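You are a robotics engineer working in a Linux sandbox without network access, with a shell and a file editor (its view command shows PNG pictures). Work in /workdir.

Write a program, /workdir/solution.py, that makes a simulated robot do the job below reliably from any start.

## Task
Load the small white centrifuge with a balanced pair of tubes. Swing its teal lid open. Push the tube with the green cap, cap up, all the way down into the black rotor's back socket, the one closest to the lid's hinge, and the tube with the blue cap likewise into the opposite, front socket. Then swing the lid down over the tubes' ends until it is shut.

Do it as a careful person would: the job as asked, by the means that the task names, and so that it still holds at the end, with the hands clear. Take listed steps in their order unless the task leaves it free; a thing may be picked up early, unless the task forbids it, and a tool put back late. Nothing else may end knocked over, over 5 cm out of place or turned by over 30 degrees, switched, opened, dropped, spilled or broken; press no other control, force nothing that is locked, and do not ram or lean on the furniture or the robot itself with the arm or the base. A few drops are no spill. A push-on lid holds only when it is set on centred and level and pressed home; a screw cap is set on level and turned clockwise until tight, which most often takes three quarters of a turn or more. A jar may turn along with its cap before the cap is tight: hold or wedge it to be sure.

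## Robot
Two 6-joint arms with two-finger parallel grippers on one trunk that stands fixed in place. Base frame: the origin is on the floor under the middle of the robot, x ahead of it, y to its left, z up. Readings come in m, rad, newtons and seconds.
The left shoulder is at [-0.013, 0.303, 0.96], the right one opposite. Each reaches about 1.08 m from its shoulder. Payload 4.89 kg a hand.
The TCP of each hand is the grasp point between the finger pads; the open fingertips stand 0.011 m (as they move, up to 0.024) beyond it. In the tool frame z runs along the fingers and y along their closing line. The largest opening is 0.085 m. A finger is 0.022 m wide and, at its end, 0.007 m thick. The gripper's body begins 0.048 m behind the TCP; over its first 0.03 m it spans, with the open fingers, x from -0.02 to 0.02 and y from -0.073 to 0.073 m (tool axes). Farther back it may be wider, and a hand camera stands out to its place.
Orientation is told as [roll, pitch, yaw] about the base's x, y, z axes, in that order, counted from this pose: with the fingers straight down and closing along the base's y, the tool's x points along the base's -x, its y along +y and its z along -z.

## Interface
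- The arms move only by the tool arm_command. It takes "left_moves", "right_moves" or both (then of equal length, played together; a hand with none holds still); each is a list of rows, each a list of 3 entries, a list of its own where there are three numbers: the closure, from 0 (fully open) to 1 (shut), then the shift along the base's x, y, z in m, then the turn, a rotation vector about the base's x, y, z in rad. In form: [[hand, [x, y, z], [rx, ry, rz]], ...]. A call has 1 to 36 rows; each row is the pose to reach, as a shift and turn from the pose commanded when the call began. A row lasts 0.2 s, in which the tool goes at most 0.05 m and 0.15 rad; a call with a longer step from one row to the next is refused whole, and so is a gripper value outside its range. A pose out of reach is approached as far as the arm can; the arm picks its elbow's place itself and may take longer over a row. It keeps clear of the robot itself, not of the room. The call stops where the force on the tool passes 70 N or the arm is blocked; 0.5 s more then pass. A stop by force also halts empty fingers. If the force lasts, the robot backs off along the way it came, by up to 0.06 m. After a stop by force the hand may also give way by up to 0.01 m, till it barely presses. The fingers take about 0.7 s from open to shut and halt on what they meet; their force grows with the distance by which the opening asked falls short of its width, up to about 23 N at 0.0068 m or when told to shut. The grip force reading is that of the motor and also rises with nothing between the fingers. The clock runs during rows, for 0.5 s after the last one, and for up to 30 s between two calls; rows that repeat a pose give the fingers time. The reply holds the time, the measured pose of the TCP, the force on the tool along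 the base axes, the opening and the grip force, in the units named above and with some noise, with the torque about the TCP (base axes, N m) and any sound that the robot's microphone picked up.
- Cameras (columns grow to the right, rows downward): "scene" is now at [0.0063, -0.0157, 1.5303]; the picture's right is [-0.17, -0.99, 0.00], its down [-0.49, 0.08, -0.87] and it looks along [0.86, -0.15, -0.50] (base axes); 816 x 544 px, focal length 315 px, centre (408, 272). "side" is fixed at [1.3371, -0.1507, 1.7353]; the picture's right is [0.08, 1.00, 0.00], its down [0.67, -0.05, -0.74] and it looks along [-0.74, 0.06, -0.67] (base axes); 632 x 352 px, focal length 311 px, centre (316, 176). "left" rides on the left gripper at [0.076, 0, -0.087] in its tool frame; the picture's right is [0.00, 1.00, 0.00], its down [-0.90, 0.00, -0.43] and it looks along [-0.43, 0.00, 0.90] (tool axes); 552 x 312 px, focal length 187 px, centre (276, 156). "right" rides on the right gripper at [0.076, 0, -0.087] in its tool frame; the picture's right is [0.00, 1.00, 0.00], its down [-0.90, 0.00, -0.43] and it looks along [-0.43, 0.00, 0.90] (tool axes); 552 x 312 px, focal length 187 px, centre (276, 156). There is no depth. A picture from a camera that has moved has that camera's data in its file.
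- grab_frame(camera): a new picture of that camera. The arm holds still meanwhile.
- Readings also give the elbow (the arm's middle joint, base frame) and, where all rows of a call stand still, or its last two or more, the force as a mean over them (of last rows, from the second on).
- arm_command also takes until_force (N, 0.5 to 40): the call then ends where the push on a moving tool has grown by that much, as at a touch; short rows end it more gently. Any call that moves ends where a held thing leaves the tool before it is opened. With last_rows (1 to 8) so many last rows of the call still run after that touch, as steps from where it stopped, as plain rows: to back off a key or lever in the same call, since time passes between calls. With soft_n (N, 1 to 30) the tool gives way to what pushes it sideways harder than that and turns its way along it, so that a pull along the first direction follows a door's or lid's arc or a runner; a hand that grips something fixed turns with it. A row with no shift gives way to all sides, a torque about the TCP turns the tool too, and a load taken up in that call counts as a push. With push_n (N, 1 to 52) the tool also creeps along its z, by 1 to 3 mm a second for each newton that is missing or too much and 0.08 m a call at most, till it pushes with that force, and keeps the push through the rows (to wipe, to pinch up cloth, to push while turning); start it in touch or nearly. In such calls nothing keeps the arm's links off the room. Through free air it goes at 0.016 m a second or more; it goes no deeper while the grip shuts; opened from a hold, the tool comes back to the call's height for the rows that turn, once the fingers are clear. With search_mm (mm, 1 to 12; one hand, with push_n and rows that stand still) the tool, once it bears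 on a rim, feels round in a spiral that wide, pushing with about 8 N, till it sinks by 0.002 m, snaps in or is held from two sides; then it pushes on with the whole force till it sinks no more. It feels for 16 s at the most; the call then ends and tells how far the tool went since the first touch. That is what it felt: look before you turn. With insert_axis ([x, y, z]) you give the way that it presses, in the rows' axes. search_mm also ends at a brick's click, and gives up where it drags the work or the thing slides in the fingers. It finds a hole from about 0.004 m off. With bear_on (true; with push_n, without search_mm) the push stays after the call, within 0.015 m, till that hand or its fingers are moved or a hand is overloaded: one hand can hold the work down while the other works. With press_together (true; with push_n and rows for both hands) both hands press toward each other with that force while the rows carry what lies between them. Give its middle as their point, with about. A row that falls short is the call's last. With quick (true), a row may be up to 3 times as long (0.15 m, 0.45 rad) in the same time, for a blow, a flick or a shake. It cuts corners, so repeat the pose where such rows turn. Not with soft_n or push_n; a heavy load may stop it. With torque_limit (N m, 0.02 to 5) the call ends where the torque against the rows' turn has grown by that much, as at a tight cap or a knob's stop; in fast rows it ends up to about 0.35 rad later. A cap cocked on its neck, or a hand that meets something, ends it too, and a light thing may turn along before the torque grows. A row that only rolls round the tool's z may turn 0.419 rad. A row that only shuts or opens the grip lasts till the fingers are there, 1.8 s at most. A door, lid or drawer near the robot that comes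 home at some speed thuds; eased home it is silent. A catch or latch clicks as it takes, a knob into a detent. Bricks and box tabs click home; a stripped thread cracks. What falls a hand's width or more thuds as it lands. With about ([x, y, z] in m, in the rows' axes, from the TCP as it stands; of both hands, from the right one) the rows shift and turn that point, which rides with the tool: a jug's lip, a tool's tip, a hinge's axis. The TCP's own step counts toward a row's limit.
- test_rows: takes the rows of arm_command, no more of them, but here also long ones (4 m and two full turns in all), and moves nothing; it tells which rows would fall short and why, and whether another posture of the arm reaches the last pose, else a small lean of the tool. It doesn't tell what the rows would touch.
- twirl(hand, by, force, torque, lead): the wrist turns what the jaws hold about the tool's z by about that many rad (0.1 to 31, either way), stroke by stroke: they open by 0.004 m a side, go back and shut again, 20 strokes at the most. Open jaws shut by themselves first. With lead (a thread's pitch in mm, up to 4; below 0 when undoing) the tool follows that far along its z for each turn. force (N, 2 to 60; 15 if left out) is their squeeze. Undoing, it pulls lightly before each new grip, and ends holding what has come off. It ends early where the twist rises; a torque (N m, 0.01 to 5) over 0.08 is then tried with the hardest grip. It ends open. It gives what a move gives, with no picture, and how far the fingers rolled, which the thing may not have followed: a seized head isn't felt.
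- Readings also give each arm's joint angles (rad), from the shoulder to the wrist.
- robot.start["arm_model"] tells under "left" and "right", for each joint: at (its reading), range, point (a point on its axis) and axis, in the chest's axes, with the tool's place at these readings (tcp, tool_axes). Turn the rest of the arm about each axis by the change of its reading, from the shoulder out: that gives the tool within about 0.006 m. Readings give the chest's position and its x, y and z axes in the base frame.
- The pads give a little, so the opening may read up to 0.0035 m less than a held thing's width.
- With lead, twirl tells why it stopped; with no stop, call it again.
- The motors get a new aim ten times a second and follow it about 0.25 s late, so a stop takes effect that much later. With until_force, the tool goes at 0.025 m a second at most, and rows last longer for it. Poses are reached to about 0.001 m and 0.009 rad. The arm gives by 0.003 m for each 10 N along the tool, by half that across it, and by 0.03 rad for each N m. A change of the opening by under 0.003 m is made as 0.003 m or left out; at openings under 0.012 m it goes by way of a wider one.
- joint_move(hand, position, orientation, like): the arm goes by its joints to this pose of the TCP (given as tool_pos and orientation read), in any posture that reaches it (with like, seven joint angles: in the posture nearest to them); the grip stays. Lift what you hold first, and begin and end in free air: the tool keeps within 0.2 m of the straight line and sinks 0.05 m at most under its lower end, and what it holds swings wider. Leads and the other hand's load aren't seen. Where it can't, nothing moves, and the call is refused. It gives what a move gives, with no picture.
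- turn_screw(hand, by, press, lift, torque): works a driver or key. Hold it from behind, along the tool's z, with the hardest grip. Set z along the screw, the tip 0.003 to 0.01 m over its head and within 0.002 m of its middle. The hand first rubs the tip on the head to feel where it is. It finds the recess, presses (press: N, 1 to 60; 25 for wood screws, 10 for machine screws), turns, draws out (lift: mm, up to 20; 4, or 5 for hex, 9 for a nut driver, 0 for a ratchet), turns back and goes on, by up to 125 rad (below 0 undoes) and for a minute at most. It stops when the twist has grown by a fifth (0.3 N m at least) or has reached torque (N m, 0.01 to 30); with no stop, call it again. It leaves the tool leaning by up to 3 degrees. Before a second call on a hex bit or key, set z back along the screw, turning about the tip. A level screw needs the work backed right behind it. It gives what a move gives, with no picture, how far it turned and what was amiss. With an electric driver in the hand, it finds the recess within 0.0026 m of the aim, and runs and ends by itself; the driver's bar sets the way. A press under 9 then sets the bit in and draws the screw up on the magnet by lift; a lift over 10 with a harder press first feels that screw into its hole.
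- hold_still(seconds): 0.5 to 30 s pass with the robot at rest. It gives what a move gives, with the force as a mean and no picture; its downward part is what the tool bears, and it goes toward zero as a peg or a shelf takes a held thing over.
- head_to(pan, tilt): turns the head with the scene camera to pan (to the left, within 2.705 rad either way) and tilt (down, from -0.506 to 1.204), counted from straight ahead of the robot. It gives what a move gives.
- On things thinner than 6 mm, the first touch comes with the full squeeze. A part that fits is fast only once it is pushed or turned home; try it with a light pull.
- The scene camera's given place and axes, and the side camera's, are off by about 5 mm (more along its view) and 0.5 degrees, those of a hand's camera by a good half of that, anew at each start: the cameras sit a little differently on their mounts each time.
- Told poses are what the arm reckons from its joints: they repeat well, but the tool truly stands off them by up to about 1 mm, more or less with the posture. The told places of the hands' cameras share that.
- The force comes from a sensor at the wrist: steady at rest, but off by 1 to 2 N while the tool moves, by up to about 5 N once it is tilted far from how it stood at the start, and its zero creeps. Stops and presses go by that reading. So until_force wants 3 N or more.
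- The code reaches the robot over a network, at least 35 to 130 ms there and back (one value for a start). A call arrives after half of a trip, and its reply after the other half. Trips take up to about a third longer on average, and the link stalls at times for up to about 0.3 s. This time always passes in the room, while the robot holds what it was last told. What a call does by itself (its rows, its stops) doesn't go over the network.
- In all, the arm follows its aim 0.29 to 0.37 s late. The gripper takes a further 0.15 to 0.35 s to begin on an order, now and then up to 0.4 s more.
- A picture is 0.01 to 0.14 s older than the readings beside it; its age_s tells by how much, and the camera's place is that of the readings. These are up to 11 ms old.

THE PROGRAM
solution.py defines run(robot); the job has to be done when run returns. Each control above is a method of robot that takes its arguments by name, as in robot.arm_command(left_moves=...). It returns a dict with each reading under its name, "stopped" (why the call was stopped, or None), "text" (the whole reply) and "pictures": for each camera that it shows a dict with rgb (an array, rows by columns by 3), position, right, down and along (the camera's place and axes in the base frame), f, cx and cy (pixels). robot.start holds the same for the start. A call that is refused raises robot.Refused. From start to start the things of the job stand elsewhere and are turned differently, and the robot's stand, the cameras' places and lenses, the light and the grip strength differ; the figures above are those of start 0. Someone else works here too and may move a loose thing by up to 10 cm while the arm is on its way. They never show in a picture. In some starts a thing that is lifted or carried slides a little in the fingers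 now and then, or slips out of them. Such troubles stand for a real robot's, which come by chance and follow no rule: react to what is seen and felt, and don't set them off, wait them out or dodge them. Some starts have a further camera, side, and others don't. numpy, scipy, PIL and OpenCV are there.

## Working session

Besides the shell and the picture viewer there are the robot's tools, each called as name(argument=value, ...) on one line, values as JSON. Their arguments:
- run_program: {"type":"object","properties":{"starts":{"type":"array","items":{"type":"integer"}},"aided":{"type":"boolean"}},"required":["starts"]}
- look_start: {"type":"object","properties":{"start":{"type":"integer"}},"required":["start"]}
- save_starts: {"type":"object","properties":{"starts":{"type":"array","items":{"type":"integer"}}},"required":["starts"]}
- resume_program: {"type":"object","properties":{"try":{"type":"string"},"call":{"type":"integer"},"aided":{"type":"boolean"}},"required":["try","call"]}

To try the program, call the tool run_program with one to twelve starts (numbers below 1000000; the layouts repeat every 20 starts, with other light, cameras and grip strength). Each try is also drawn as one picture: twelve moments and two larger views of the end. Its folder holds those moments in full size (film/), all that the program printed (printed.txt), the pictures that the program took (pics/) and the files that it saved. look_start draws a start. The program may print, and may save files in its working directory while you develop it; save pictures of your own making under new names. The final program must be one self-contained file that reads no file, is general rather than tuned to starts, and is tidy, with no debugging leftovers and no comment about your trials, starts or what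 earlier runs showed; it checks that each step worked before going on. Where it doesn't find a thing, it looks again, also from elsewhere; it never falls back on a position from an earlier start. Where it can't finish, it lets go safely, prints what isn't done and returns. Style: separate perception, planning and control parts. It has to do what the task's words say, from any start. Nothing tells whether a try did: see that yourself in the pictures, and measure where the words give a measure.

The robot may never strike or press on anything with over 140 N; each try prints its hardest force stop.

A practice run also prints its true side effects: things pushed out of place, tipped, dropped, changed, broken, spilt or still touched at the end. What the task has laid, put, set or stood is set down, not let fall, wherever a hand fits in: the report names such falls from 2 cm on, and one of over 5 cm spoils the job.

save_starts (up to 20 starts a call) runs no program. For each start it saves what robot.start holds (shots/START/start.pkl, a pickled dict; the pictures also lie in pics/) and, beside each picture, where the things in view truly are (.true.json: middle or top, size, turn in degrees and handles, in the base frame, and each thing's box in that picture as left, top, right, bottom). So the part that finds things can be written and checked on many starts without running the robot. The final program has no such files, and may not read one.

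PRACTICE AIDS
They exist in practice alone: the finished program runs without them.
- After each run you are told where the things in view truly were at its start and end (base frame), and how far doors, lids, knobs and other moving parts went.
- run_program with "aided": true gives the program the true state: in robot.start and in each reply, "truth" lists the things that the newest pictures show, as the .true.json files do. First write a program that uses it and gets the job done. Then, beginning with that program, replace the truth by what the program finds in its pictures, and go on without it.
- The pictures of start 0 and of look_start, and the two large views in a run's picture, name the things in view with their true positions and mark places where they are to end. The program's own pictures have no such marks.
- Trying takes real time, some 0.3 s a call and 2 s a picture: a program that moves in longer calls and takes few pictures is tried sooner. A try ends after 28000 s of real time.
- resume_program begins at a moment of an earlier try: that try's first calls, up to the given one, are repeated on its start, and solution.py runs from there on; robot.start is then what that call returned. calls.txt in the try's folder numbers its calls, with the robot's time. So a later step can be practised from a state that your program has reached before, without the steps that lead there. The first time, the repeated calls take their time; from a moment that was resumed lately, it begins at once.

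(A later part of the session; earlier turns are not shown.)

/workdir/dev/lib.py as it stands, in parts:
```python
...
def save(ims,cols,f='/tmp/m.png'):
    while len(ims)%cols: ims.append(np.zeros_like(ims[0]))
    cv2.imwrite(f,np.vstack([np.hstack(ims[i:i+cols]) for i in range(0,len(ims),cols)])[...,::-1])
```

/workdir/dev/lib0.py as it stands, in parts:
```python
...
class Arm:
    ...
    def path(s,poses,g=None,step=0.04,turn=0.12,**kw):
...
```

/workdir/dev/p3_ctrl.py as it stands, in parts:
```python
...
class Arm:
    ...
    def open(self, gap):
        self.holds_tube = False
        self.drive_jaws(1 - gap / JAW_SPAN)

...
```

run_program(starts=[200,201,202,203,204,205,206,207,208,209], aided=false)

```text
start 200: the program ran to its end; ended at 259 s after 132 calls; force stops 0; side effects: none; picture: runs/031_start200/film.png
truly, at the start (base frame, m): centrifuge lid middle [0.935, -0.15, 0.957], turned to -0.0 degrees (shut 0.0, open 95.0); suspension tube middle [0.594, -0.19, 0.787], turned 180.0 degrees; suspension tube middle [0.594, -0.07, 0.787], turned 180.0 degrees
truly, at the end (base frame, m): centrifuge lid middle [0.935, -0.15, 0.957], turned to 0.0 degrees (shut 0.0, open 95.0); suspension tube middle [0.993, -0.151, 0.892], turned 90.0 degrees; suspension tube middle [0.87, -0.151, 0.892], turned 100.0 degrees; centrifuge timer dial middle [0.727, -0.22, 0.826], turned to 0.0 degrees (shut 0.0, open 120.0); suspension tube middle [0.594, -0.15, 0.787], turned 162.0 degrees; centrifuge start key middle [0.714, -0.09, 0.802], slid to -0.0 (shut 0.0, open 0.003); suspension tube middle [0.594, -0.11, 0.787], turned -170.0 degrees; spin rack middle [0.594, -0.13, 0.76], turned -90.0 degrees; mortar middle [0.75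, -0.43, 0.785], turned 180.0 degrees; centrifuge power switch middle [0.85, 0.018, 0.795], turned to -7.0 degrees (shut -7.0, open 7.0); pestle middle [0.5, -0.41, 0.759], turned -70.0 degrees
truly, parts that move: centrifuge lid turns from 0 (shut) to 95 (open) degrees: -0 at the start, -0 to 82.7 on the way, 0 at the end; centrifuge timer dial turns from 0 (shut) to 120 (open) degrees: 0 at the start, 0 to 0 on the way, 0 at the end; centrifuge start key slides from 0 (shut) to 3 (open) mm: -0 at the start, -0 to -0 on the way, -0 at the end; centrifuge power switch turns from -7 (shut) to 7 (open) degrees: -7 at the start, -7 to -7 on the way, -7 at the end; planetary mill timer dial turns from 0 (shut) to 120 (open) degrees: 0 at the start, 0 to 0 on the way, 0 at the end; centrifuge rotor turns from 0 (shut) to 360 (open) degrees: 0 at the start, 0 to 0 on the way, -0 at the end; milling pedestal second drawer slides from 0 (shut) to 330 (open) mm: 0 at the start, 0 to 0 on the way, 0 at the end

start 201: the program ran to its end; ended at 326 s after 167 calls; force stops 0; side effects: none; picture: runs/031_start201/film.png
truly, at the start (base frame, m): centrifuge lid middle [0.885, -0.05, 0.957], turned to -0.0 degrees (shut 0.0, open 95.0); suspension tube middle [0.47, -0.05, 0.787], turned 180.0 degrees; suspension tube middle [0.47, 0.07, 0.787], turned 180.0 degrees
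truly, at the end (base frame, m): centrifuge lid middle [0.885, -0.05, 0.957], turned to -0.0 degrees (shut 0.0, open 95.0); suspension tube middle [0.942, -0.053, 0.892], turned 81.0 degrees; suspension tube middle [0.819, -0.05, 0.892], turned 103.0 degrees; centrifuge timer dial middle [0.677, -0.12, 0.826], turned to 0.0 degrees (shut 0.0, open 120.0); centrifuge start key middle [0.664, 0.01, 0.802], slid to -0.0 (shut 0.0, open 0.003); suspension tube middle [0.47, -0.01, 0.787], turned 162.0 degrees; suspension tube middle [0.47, 0.03, 0.787], turned -170.0 degrees; spin rack middle [0.47, 0.01, 0.76], turned -90.0 degrees; mortar middle [0.7, -0.33, 0.785], turned 180.0 degrees; pestle middle [0.45, -0.31, 0.759], turned -70.0 degrees
truly, parts that move: centrifuge lid turns from 0 (shut) to 95 (open) degrees: -0 at the start, -0 to 85.5 on the way, -0 at the end; centrifuge timer dial turns from 0 (shut) to 120 (open) degrees: 0 at the start, 0 to 0 on the way, 0 at the end; centrifuge start key slides from 0 (shut) to 3 (open) mm: -0 at the start, -0 to -0 on the way, -0 at the end; planetary mill timer dial turns from 0 (shut) to 120 (open) degrees: 0 at the start, 0 to 0 on the way, 0 at the end; centrifuge rotor turns from 0 (shut) to 360 (open) degrees: 0 at the start, -1.4 to 0 on the way, -1.4 at the end; milling pedestal second drawer slides from 0 (shut) to 330 (open) mm: 0 at the start, 0 to 0 on the way, 0 at the end; centrifuge power switch turns from -7 (shut) to 7 (open) degrees: -7 at the start, -7 to -7 on the way, -7 at the end; planetary mill start key slides from 0 (shut) to 3 (open) mm: -0 at the start, -0 to -0 on the way, -0 at the end

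start 202: the program ran to its end; ended at 259 s after 133 calls; force stops 0; side effects: none; picture: runs/031_start202/film.png
truly, at the start (base frame, m): centrifuge lid middle [0.885, -0.15, 0.957], turned to -0.0 degrees (shut 0.0, open 95.0); suspension tube middle [0.47, -0.246, 0.787], turned 180.0 degrees; suspension tube middle [0.47, -0.126, 0.787], turned 180.0 degrees
truly, at the end (base frame, m): centrifuge lid middle [0.885, -0.15, 0.957], turned to 0.0 degrees (shut 0.0, open 95.0); suspension tube middle [0.942, -0.151, 0.892], turned -90.0 degrees; suspension tube middle [0.818, -0.152, 0.892], turned 102.0 degrees; centrifuge timer dial middle [0.677, -0.22, 0.826], turned to 0.0 degrees (shut 0.0, open 120.0); centrifuge start key middle [0.664, -0.09, 0.802], slid to -0.0 (shut 0.0, open 0.003); suspension tube middle [0.47, -0.166, 0.787], turned -170.0 degrees; suspension tube middle [0.47, -0.206, 0.787], turned 162.0 degrees; spin rack middle [0.47, -0.186, 0.76], turned -90.0 degrees; mortar middle [0.7, -0.43, 0.785], turned 180.0 degrees; centrifuge power switch middle [0.8, 0.018, 0.795], turned to -7.0 degrees (shut -7.0, open 7.0); pestle middle [0.45, -0.41, 0.759], turned -70.0 degrees
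truly, parts that move: centrifuge lid turns from 0 (shut) to 95 (open) degrees: -0 at the start, -0 to 89 on the way, 0 at the end; centrifuge timer dial turns from 0 (shut) to 120 (open) degrees: 0 at the start, 0 to 0 on the way, 0 at the end; centrifuge start key slides from 0 (shut) to 3 (open) mm: -0 at the start, -0 to -0 on the way, -0 at the end; centrifuge power switch turns from -7 (shut) to 7 (open) degrees: -7 at the start, -7 to -7 on the way, -7 at the end; planetary mill timer dial turns from 0 (shut) to 120 (open) degrees: -0 at the start, -0 to -0 on the way, -0 at the end; centrifuge rotor turns from 0 (shut) to 360 (open) degrees: 0 at the start, 0 to 0.1 on the way, 0.1 at the end; milling pedestal second drawer slides from 0 (shut) to 330 (open) mm: 0 at the start, 0 to 0 on the way, 0 at the end

start 203: the program ran to its end; ended at 255 s after 133 calls; force stops 0; side effects: none; picture: runs/031_start203/film.png
truly, at the start (base frame, m): centrifuge lid middle [0.885, -0.1, 0.957], turned to -0.0 degrees (shut 0.0, open 95.0); suspension tube middle [0.342, -0.14, 0.787], turned 180.0 degrees; suspension tube middle [0.342, -0.02, 0.787], turned 180.0 degrees
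truly, at the end (base frame, m): centrifuge lid middle [0.885, -0.1, 0.957], turned to 0.0 degrees (shut 0.0, open 95.0); suspension tube middle [0.941, -0.102, 0.892], turned 80.0 degrees; suspension tube middle [0.818, -0.101, 0.892], turned 102.0 degrees; centrifuge timer dial middle [0.677, -0.17, 0.826], turned to 0.0 degrees (shut 0.0, open 120.0); centrifuge start key middle [0.664, -0.04, 0.802], slid to -0.0 (shut 0.0, open 0.003); suspension tube middle [0.342, -0.1, 0.787], turned 162.0 degrees; suspension tube middle [0.342, -0.06, 0.787], turned -170.0 degrees; mortar middle [0.7, -0.38, 0.785], turned 180.0 degrees; spin rack middle [0.342, -0.08, 0.76], turned -90.0 degrees; pestle middle [0.45, -0.36, 0.759], turned -70.0 degrees
truly, parts that move: centrifuge lid turns from 0 (shut) to 95 (open) degrees: -0 at the start, -0 to 88.3 on the way, 0 at the end; centrifuge timer dial turns from 0 (shut) to 120 (open) degrees: 0 at the start, 0 to 0 on the way, 0 at the end; centrifuge start key slides from 0 (shut) to 3 (open) mm: -0 at the start, -0 to -0 on the way, -0 at the end; planetary mill timer dial turns from 0 (shut) to 120 (open) degrees: -0 at the start, -0 to -0 on the way, -0 at the end; centrifuge rotor turns from 0 (shut) to 360 (open) degrees: 0 at the start, -0.8 to 0.2 on the way, -0.8 at the end

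start 204: the program ran to its end; ended at 269 s after 134 calls; force stops 0; side effects: none; picture: runs/031_start204/film.png
truly, at the start (base frame, m): centrifuge lid middle [0.885, -0.15, 0.957], turned to -0.0 degrees (shut 0.0, open 95.0); suspension tube middle [0.47, -0.241, 0.787], turned 180.0 degrees; suspension tube middle [0.47, -0.121, 0.787], turned 180.0 degrees
truly, at the end (base frame, m): centrifuge lid middle [0.885, -0.15, 0.957], turned to 0.0 degrees (shut 0.0, open 95.0); suspension tube middle [0.942, -0.151, 0.892], turned -101.0 degrees; suspension tube middle [0.818, -0.15, 0.892], turned 100.0 degrees; centrifuge timer dial middle [0.677, -0.22, 0.826], turned to 0.0 degrees (shut 0.0, open 120.0); centrifuge start key middle [0.664, -0.09, 0.802], slid to -0.0 (shut 0.0, open 0.003); suspension tube middle [0.47, -0.201, 0.787], turned 162.0 degrees; suspension tube middle [0.47, -0.161, 0.787], turned -170.0 degrees; spin rack middle [0.47, -0.181, 0.76], turned -90.0 degrees; mortar middle [0.7, -0.43, 0.785], turned 180.0 degrees; pestle middle [0.45, -0.41, 0.759], turned -70.0 degrees
truly, parts that move: centrifuge lid turns from 0 (shut) to 95 (open) degrees: -0 at the start, -0 to 88.4 on the way, 0 at the end; centrifuge timer dial turns from 0 (shut) to 120 (open) degrees: 0 at the start, 0 to 0 on the way, 0 at the end; centrifuge start key slides from 0 (shut) to 3 (open) mm: -0 at the start, -0 to -0 on the way, -0 at the end; planetary mill timer dial turns from 0 (shut) to 120 (open) degrees: -0 at the start, -0 to -0 on the way, -0 at the end; centrifuge rotor turns from 0 (shut) to 360 (open) degrees: 0 at the start, 0 to 0.8 on the way, 0.8 at the end; milling pedestal second drawer slides from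 0 (shut) to 330 (open) mm: 0 at the start, 0 to 0 on the way, 0 at the end

start 205: the program ran to its end; ended at 262 s after 133 calls; force stops 0; side effects: none; picture: runs/031_start205/film.png
truly, at the start (base frame, m): centrifuge lid middle [0.885, -0.15, 0.957], turned to -0.0 degrees (shut 0.0, open 95.0); suspension tube middle [0.427, -0.19, 0.787], turned 180.0 degrees; suspension tube middle [0.427, -0.07, 0.787], turned 180.0 degrees
truly, at the end (base frame, m): centrifuge lid middle [0.885, -0.15, 0.957], turned to 0.0 degrees (shut 0.0, open 95.0); suspension tube middle [0.943, -0.151, 0.892], turned -101.0 degrees; suspension tube middle [0.818, -0.149, 0.892], turned 100.0 degrees; centrifuge timer dial middle [0.677, -0.22, 0.826], turned to 0.0 degrees (shut 0.0, open 120.0); centrifuge start key middle [0.664, -0.09, 0.802], slid to -0.0 (shut 0.0, open 0.003); suspension tube middle [0.427, -0.15, 0.787], turned 162.0 degrees; suspension tube middle [0.427, -0.11, 0.787], turned -170.0 degrees; spin rack middle [0.427, -0.13, 0.76], turned -90.0 degrees; mortar middle [0.7, -0.43, 0.785], turned 180.0 degrees; centrifuge power switch middle [0.8, 0.018, 0.795], turned to -7.0 degrees (shut -7.0, open 7.0); pestle middle [0.45, -0.41, 0.759], turned -70.0 degrees
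truly, parts that move: centrifuge lid turns from 0 (shut) to 95 (open) degrees: -0 at the start, -0 to 87.9 on the way, 0 at the end; centrifuge timer dial turns from 0 (shut) to 120 (open) degrees: 0 at the start, 0 to 0 on the way, 0 at the end; centrifuge start key slides from 0 (shut) to 3 (open) mm: -0 at the start, -0 to -0 on the way, -0 at the end; centrifuge power switch turns from -7 (shut) to 7 (open) degrees: -7 at the start, -7 to -7 on the way, -7 at the end; planetary mill timer dial turns from 0 (shut) to 120 (open) degrees: -0 at the start, -0 to -0 on the way, -0 at the end; centrifuge rotor turns from 0 (shut) to 360 (open) degrees: 0 at the start, -0.1 to 0 on the way, -0.1 at the end; milling pedestal second drawer slides from 0 (shut) to 330 (open) mm: 0 at the start, 0 to 0 on the way, 0 at the end

start 206: the program ran to its end; ended at 253 s after 133 calls; force stops 0; side effects: none; picture: runs/031_start206/film.png
truly, at the start (base frame, m): centrifuge lid middle [0.885, -0.15, 0.957], turned to -0.0 degrees (shut 0.0, open 95.0); suspension tube middle [0.365, -0.19, 0.787], turned 180.0 degrees; suspension tube middle [0.365, -0.07, 0.787], turned 180.0 degrees
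truly, at the end (base frame, m): centrifuge lid middle [0.885, -0.15, 0.957], turned to -0.0 degrees (shut 0.0, open 95.0); suspension tube middle [0.941, -0.151, 0.892], turned 104.0 degrees; suspension tube middle [0.818, -0.15, 0.892], turned 105.0 degrees; centrifuge timer dial middle [0.677, -0.22, 0.826], turned to 0.0 degrees (shut 0.0, open 120.0); centrifuge start key middle [0.664, -0.09, 0.802], slid to -0.0 (shut 0.0, open 0.003); suspension tube middle [0.365, -0.15, 0.787], turned 162.0 degrees; suspension tube middle [0.365, -0.11, 0.787], turned -170.0 degrees; spin rack middle [0.365, -0.13, 0.76], turned -90.0 degrees; mortar middle [0.7, -0.43, 0.785], turned 180.0 degrees; pestle middle [0.45, -0.41, 0.759], turned -70.0 degrees
truly, parts that move: centrifuge lid turns from 0 (shut) to 95 (open) degrees: -0 at the start, -0 to 88.5 on the way, -0 at the end; centrifuge timer dial turns from 0 (shut) to 120 (open) degrees: 0 at the start, 0 to 0 on the way, 0 at the end; centrifuge start key slides from 0 (shut) to 3 (open) mm: -0 at the start, -0 to -0 on the way, -0 at the end; planetary mill timer dial turns from 0 (shut) to 120 (open) degrees: -0 at the start, -0 to -0 on the way, -0 at the end; centrifuge rotor turns from 0 (shut) to 360 (open) degrees: 0 at the start, -0.1 to 0.4 on the way, -0.1 at the end; milling pedestal second drawer slides from 0 (shut) to 330 (open) mm: 0 at the start, 0 to 0 on the way, 0 at the end

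start 207: the program ran to its end; ended at 258 s after 133 calls; force stops 0; side effects: none; picture: runs/031_start207/film.png
truly, at the start (base frame, m): centrifuge lid middle [0.885, -0.15, 0.957], turned to -0.0 degrees (shut 0.0, open 95.0); suspension tube middle [0.533, -0.19, 0.787], turned 180.0 degrees; suspension tube middle [0.533, -0.07, 0.787], turned 180.0 degrees
truly, at the end (base frame, m): centrifuge lid middle [0.885, -0.15, 0.957], turned to 0.0 degrees (shut 0.0, open 95.0); suspension tube middle [0.943, -0.149, 0.892], turned 90.0 degrees; suspension tube middle [0.819, -0.151, 0.892], turned 101.0 degrees; centrifuge timer dial middle [0.677, -0.22, 0.826], turned to 0.0 degrees (shut 0.0, open 120.0); suspension tube middle [0.533, -0.15, 0.787], turned 162.0 degrees; centrifuge start key middle [0.664, -0.09, 0.802], slid to -0.0 (shut 0.0, open 0.003); suspension tube middle [0.533, -0.11, 0.787], turned -170.0 degrees; spin rack middle [0.533, -0.13, 0.76], turned -90.0 degrees; mortar middle [0.7, -0.43, 0.785], turned 180.0 degrees; centrifuge power switch middle [0.8, 0.018, 0.795], turned to -7.0 degrees (shut -7.0, open 7.0); pestle middle [0.45, -0.41, 0.759], turned -70.0 degrees
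truly, parts that move: centrifuge lid turns from 0 (shut) to 95 (open) degrees: -0 at the start, -0 to 88.8 on the way, 0 at the end; centrifuge timer dial turns from 0 (shut) to 120 (open) degrees: 0 at the start, 0 to 0 on the way, 0 at the end; centrifuge start key slides from 0 (shut) to 3 (open) mm: -0 at the start, -0 to -0 on the way, -0 at the end; centrifuge power switch turns from -7 (shut) to 7 (open) degrees: -7 at the start, -7 to -7 on the way, -7 at the end; planetary mill timer dial turns from 0 (shut) to 120 (open) degrees: -0 at the start, -0 to -0 on the way, -0 at the end; centrifuge rotor turns from 0 (shut) to 360 (open) degrees: 0 at the start, 0 to 0.2 on the way, 0.2 at the end; milling pedestal second drawer slides from 0 (shut) to 330 (open) mm: 0 at the start, 0 to 0 on the way, 0 at the end

start 208: the program ran to its end; ended at 264 s after 132 calls; force stops 0; side effects: none; picture: runs/031_start208/film.png
truly, at the start (base frame, m): centrifuge lid middle [0.885, -0.2, 0.957], turned to -0.0 degrees (shut 0.0, open 95.0); suspension tube middle [0.47, -0.142, 0.787], turned 180.0 degrees; suspension tube middle [0.47, -0.022, 0.787], turned 180.0 degrees
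truly, at the end (base frame, m): centrifuge lid middle [0.885, -0.2, 0.957], turned to 0.0 degrees (shut 0.0, open 95.0); suspension tube middle [0.942, -0.201, 0.892], turned -101.0 degrees; suspension tube middle [0.817, -0.199, 0.892], turned 100.0 degrees; centrifuge timer dial middle [0.677, -0.27, 0.826], turned to 0.0 degrees (shut 0.0, open 120.0); centrifuge start key middle [0.664, -0.14, 0.802], slid to -0.0 (shut 0.0, open 0.003); suspension tube middle [0.47, -0.102, 0.787], turned 162.0 degrees; suspension tube middle [0.47, -0.062, 0.787], turned -170.0 degrees; spin rack middle [0.47, -0.082, 0.76], turned -90.0 degrees; mortar middle [0.7, -0.48, 0.785], turned 180.0 degrees; centrifuge power switch middle [0.8, -0.032, 0.795], turned to -7.0 degrees (shut -7.0, open 7.0); pestle middle [0.45, -0.46, 0.759], turned -70.0 degrees
truly, parts that move: centrifuge lid turns from 0 (shut) to 95 (open) degrees: -0 at the start, -0 to 88.3 on the way, 0 at the end; centrifuge timer dial turns from 0 (shut) to 120 (open) degrees: 0 at the start, 0 to 0 on the way, 0 at the end; centrifuge start key slides from 0 (shut) to 3 (open) mm: -0 at the start, -0 to -0 on the way, -0 at the end; centrifuge power switch turns from -7 (shut) to 7 (open) degrees: -7 at the start, -7 to -7 on the way, -7 at the end; planetary mill timer dial turns from 0 (shut) to 120 (open) degrees: 0 at the start, 0 to 0 on the way, 0 at the end; centrifuge rotor turns from 0 (shut) to 360 (open) degrees: 0 at the start, 0 to 0.1 on the way, 0.1 at the end

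start 209: the program ran to its end; ended at 266 s after 134 calls; force stops 0; side effects: none; picture: runs/031_start209/film.png
truly, at the start (base frame, m): centrifuge lid middle [0.885, -0.2, 0.957], turned to -0.0 degrees (shut 0.0, open 95.0); suspension tube middle [0.47, -0.334, 0.787], turned -180.0 degrees; suspension tube middle [0.47, -0.214, 0.787], turned -180.0 degrees
truly, at the end (base frame, m): centrifuge lid middle [0.885, -0.2, 0.957], turned to -0.0 degrees (shut 0.0, open 95.0); suspension tube middle [0.942, -0.202, 0.892], turned -102.0 degrees; suspension tube middle [0.817, -0.199, 0.892], turned 100.0 degrees; centrifuge timer dial middle [0.677, -0.27, 0.826], turned to 0.0 degrees (shut 0.0, open 120.0); centrifuge start key middle [0.664, -0.14, 0.802], slid to -0.0 (shut 0.0, open 0.003); suspension tube middle [0.47, -0.254, 0.787], turned -170.0 degrees; suspension tube middle [0.47, -0.294, 0.787], turned 162.0 degrees; spin rack middle [0.47, -0.274, 0.76], turned -90.0 degrees; mortar middle [0.7, -0.48, 0.785], turned 180.0 degrees; centrifuge power switch middle [0.8, -0.031, 0.795], turned to -7.0 degrees (shut -7.0, open 7.0); pestle middle [0.45, -0.46, 0.759], turned -70.0 degrees
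truly, parts that move: centrifuge lid turns from 0 (shut) to 95 (open) degrees: -0 at the start, -0 to 88.9 on the way, -0 at the end; centrifuge timer dial turns from 0 (shut) to 120 (open) degrees: 0 at the start, 0 to 0 on the way, 0 at the end; centrifuge start key slides from 0 (shut) to 3 (open) mm: -0 at the start, -0 to -0 on the way, -0 at the end; centrifuge power switch turns from -7 (shut) to 7 (open) degrees: -7 at the start, -7 to -7 on the way, -7 at the end; planetary mill timer dial turns from 0 (shut) to 120 (open) degrees: 0 at the start, 0 to 0 on the way, 0 at the end; centrifuge rotor turns from 0 (shut) to 360 (open) degrees: 0 at the start, -1 to 0.3 on the way, -1 at the end; milling pedestal second drawer slides from 0 (shut) to 330 (open) mm: 0 at the start, 0 to 0 on the way, 0 at the end
```

```bash
cd /workdir/runs; ls 031_start200; ls 031_start200/pics | grep png | tr '\n' ' '; echo; ls 031_start201/pics | grep png | tr '\n' ' '; echo; cat 031_start201/printed.txt; cat > /workdir/dev/fin.py <<'E'
import sys,glob,os
from PIL import Image, ImageDraw
ims=[]
for d in sorted(glob.glob('/workdir/runs/'+sys.argv[1]+'*')):
    ps=[p for p in sorted(glob.glob(d+'/pics/*.png')) if 'left' in p or 'right' in p]
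    im=Image.open(ps[-6]).convert('RGB'); ImageDraw.Draw(im).text((3,3),os.path.basename(d)+' '+os.path.basename(ps[-6]),fill=(255,0,255)); ims.append(im)
W,H=ims[0].size; M=Image.new('RGB',(W*3,H*((len(ims)+2)//3)))
for i,im in enumerate(ims): M.paste(im,((i%3)*W,(i//3)*H))
M.save('/tmp/m.png')
E
python3 /workdir/dev/fin.py 031
```

```text
calls.txt
film
film.png
pics
printed.txt
solution.py
000_left.png 000_right.png 000_scene.png 000_side.png 004_right.png 006_right.png 009_right.png 036_right.png 039_right.png 045_right.png 047_right.png 050_right.png 054_right.png 056_right.png 059_right.png 061_right.png 064_right.png 069_right.png 083_right.png 085_right.png 088_right.png 092_right.png 094_right.png 097_right.png 099_right.png 101_right.png 106_right.png 119_right.png 121_right.png 123_right.png 127_right.png 129_right.png 157_right.png 159_right.png 
000_left.png 000_right.png 000_scene.png 000_side.png 004_right.png 006_right.png 009_right.png 037_right.png 040_right.png 046_right.png 048_right.png 051_right.png 055_right.png 057_right.png 060_right.png 062_right.png 065_right.png 070_right.png 094_right.png 096_right.png 099_right.png 103_right.png 105_right.png 108_right.png 110_right.png 112_right.png 117_right.png 124_right.png 127_right.png 129_right.png 133_right.png 135_right.png 137_right.png 140_right.png 142_right.png 146_right.png 158_right.png 161_right.png 163_right.png 166_right.png 168_right.png 197_right.png 199_right.png 
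```

View /tmp/m.png

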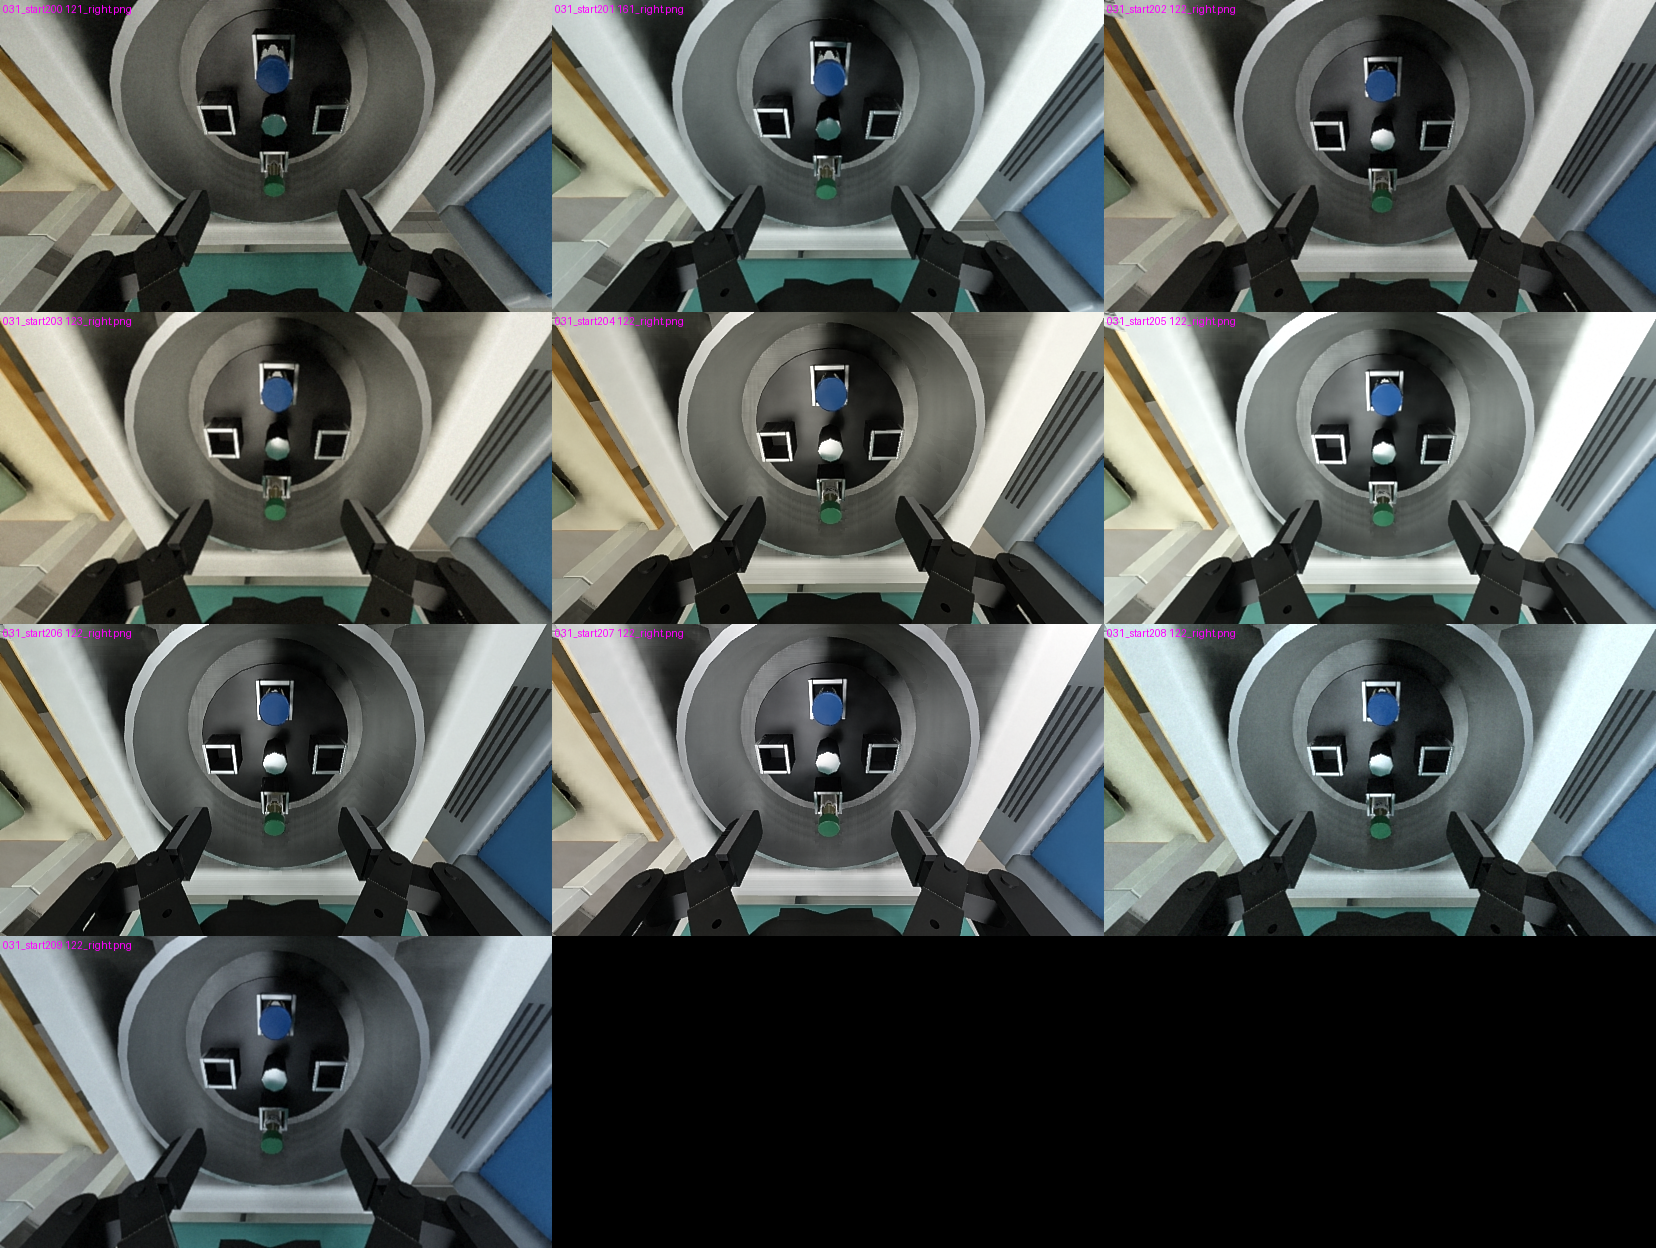

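View /workdir/runs/031_start201/film.png

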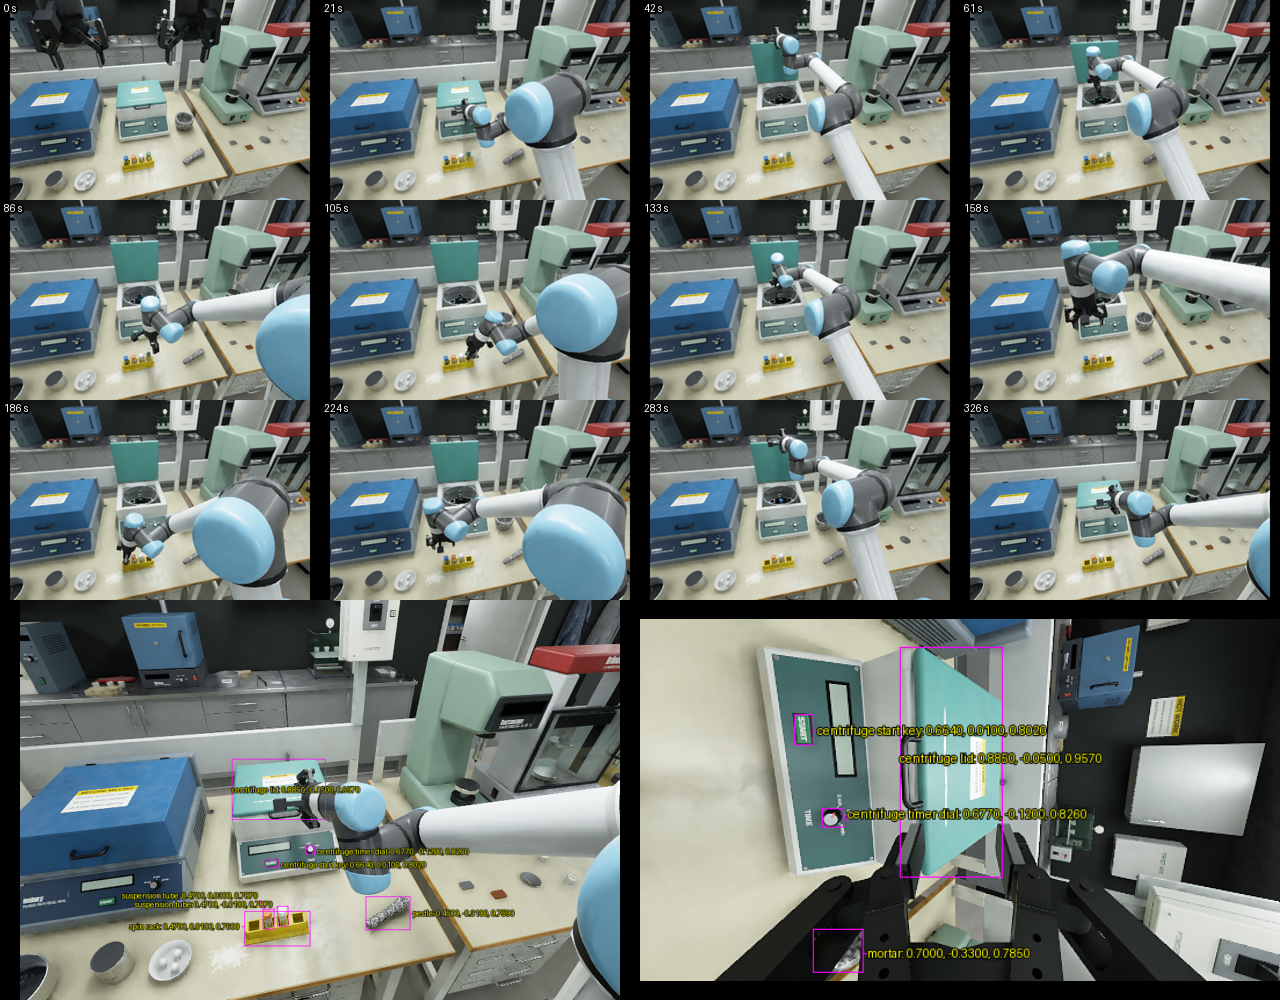

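```bash
cd /workdir/runs/031_start201; sed -n 80,100p calls.txt | tr '\n' ';'; echo; sed -n 56,68p calls.txt | tr '\n' ';'; python3 - <<'E'
from PIL import Image, ImageDraw
ns=['070','110','117','124','127','140','146','158','161']
M=Image.new('RGB',(552*3,312*3))
for i,n in enumerate(ns):
    im=Image.open(f'pics/{n}_right.png').convert('RGB'); ImageDraw.Draw(im).text((3,3),n,fill=(255,0,255)); M.paste(im,((i%3)*552,(i//3)*312))
M.save('/tmp/m2.png')
E
```

```text
80 158.2 s grab_frame;81 160.7 s arm_command;82 160.9 s grab_frame;83 166.7 s arm_command;84 166.8 s grab_frame;85 170.3 s arm_command;86 170.4 s grab_frame;87 173.9 s arm_command;88 174.0 s grab_frame;89 176.8 s arm_command;90 180.1 s arm_command;91 181.4 s arm_command;92 181.5 s grab_frame;93 184.4 s arm_command;94 186.1 s arm_command;95 187.7 s arm_command;96 190.0 s arm_command;97 194.5 s arm_command;98 194.6 s grab_frame;99 198.8 s arm_command;100 198.8 s grab_frame;
56 103.4 s arm_command;57 105.1 s arm_command;58 112.6 s arm_command;59 114.5 s arm_command;60 116.0 s arm_command;61 117.6 s arm_command;62 119.1 s arm_command;63 120.7 s arm_command;64 122.3 s arm_command;65 123.8 s arm_command;66 125.4 s arm_command;67 128.6 s arm_command;68 130.0 s arm_command;
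```

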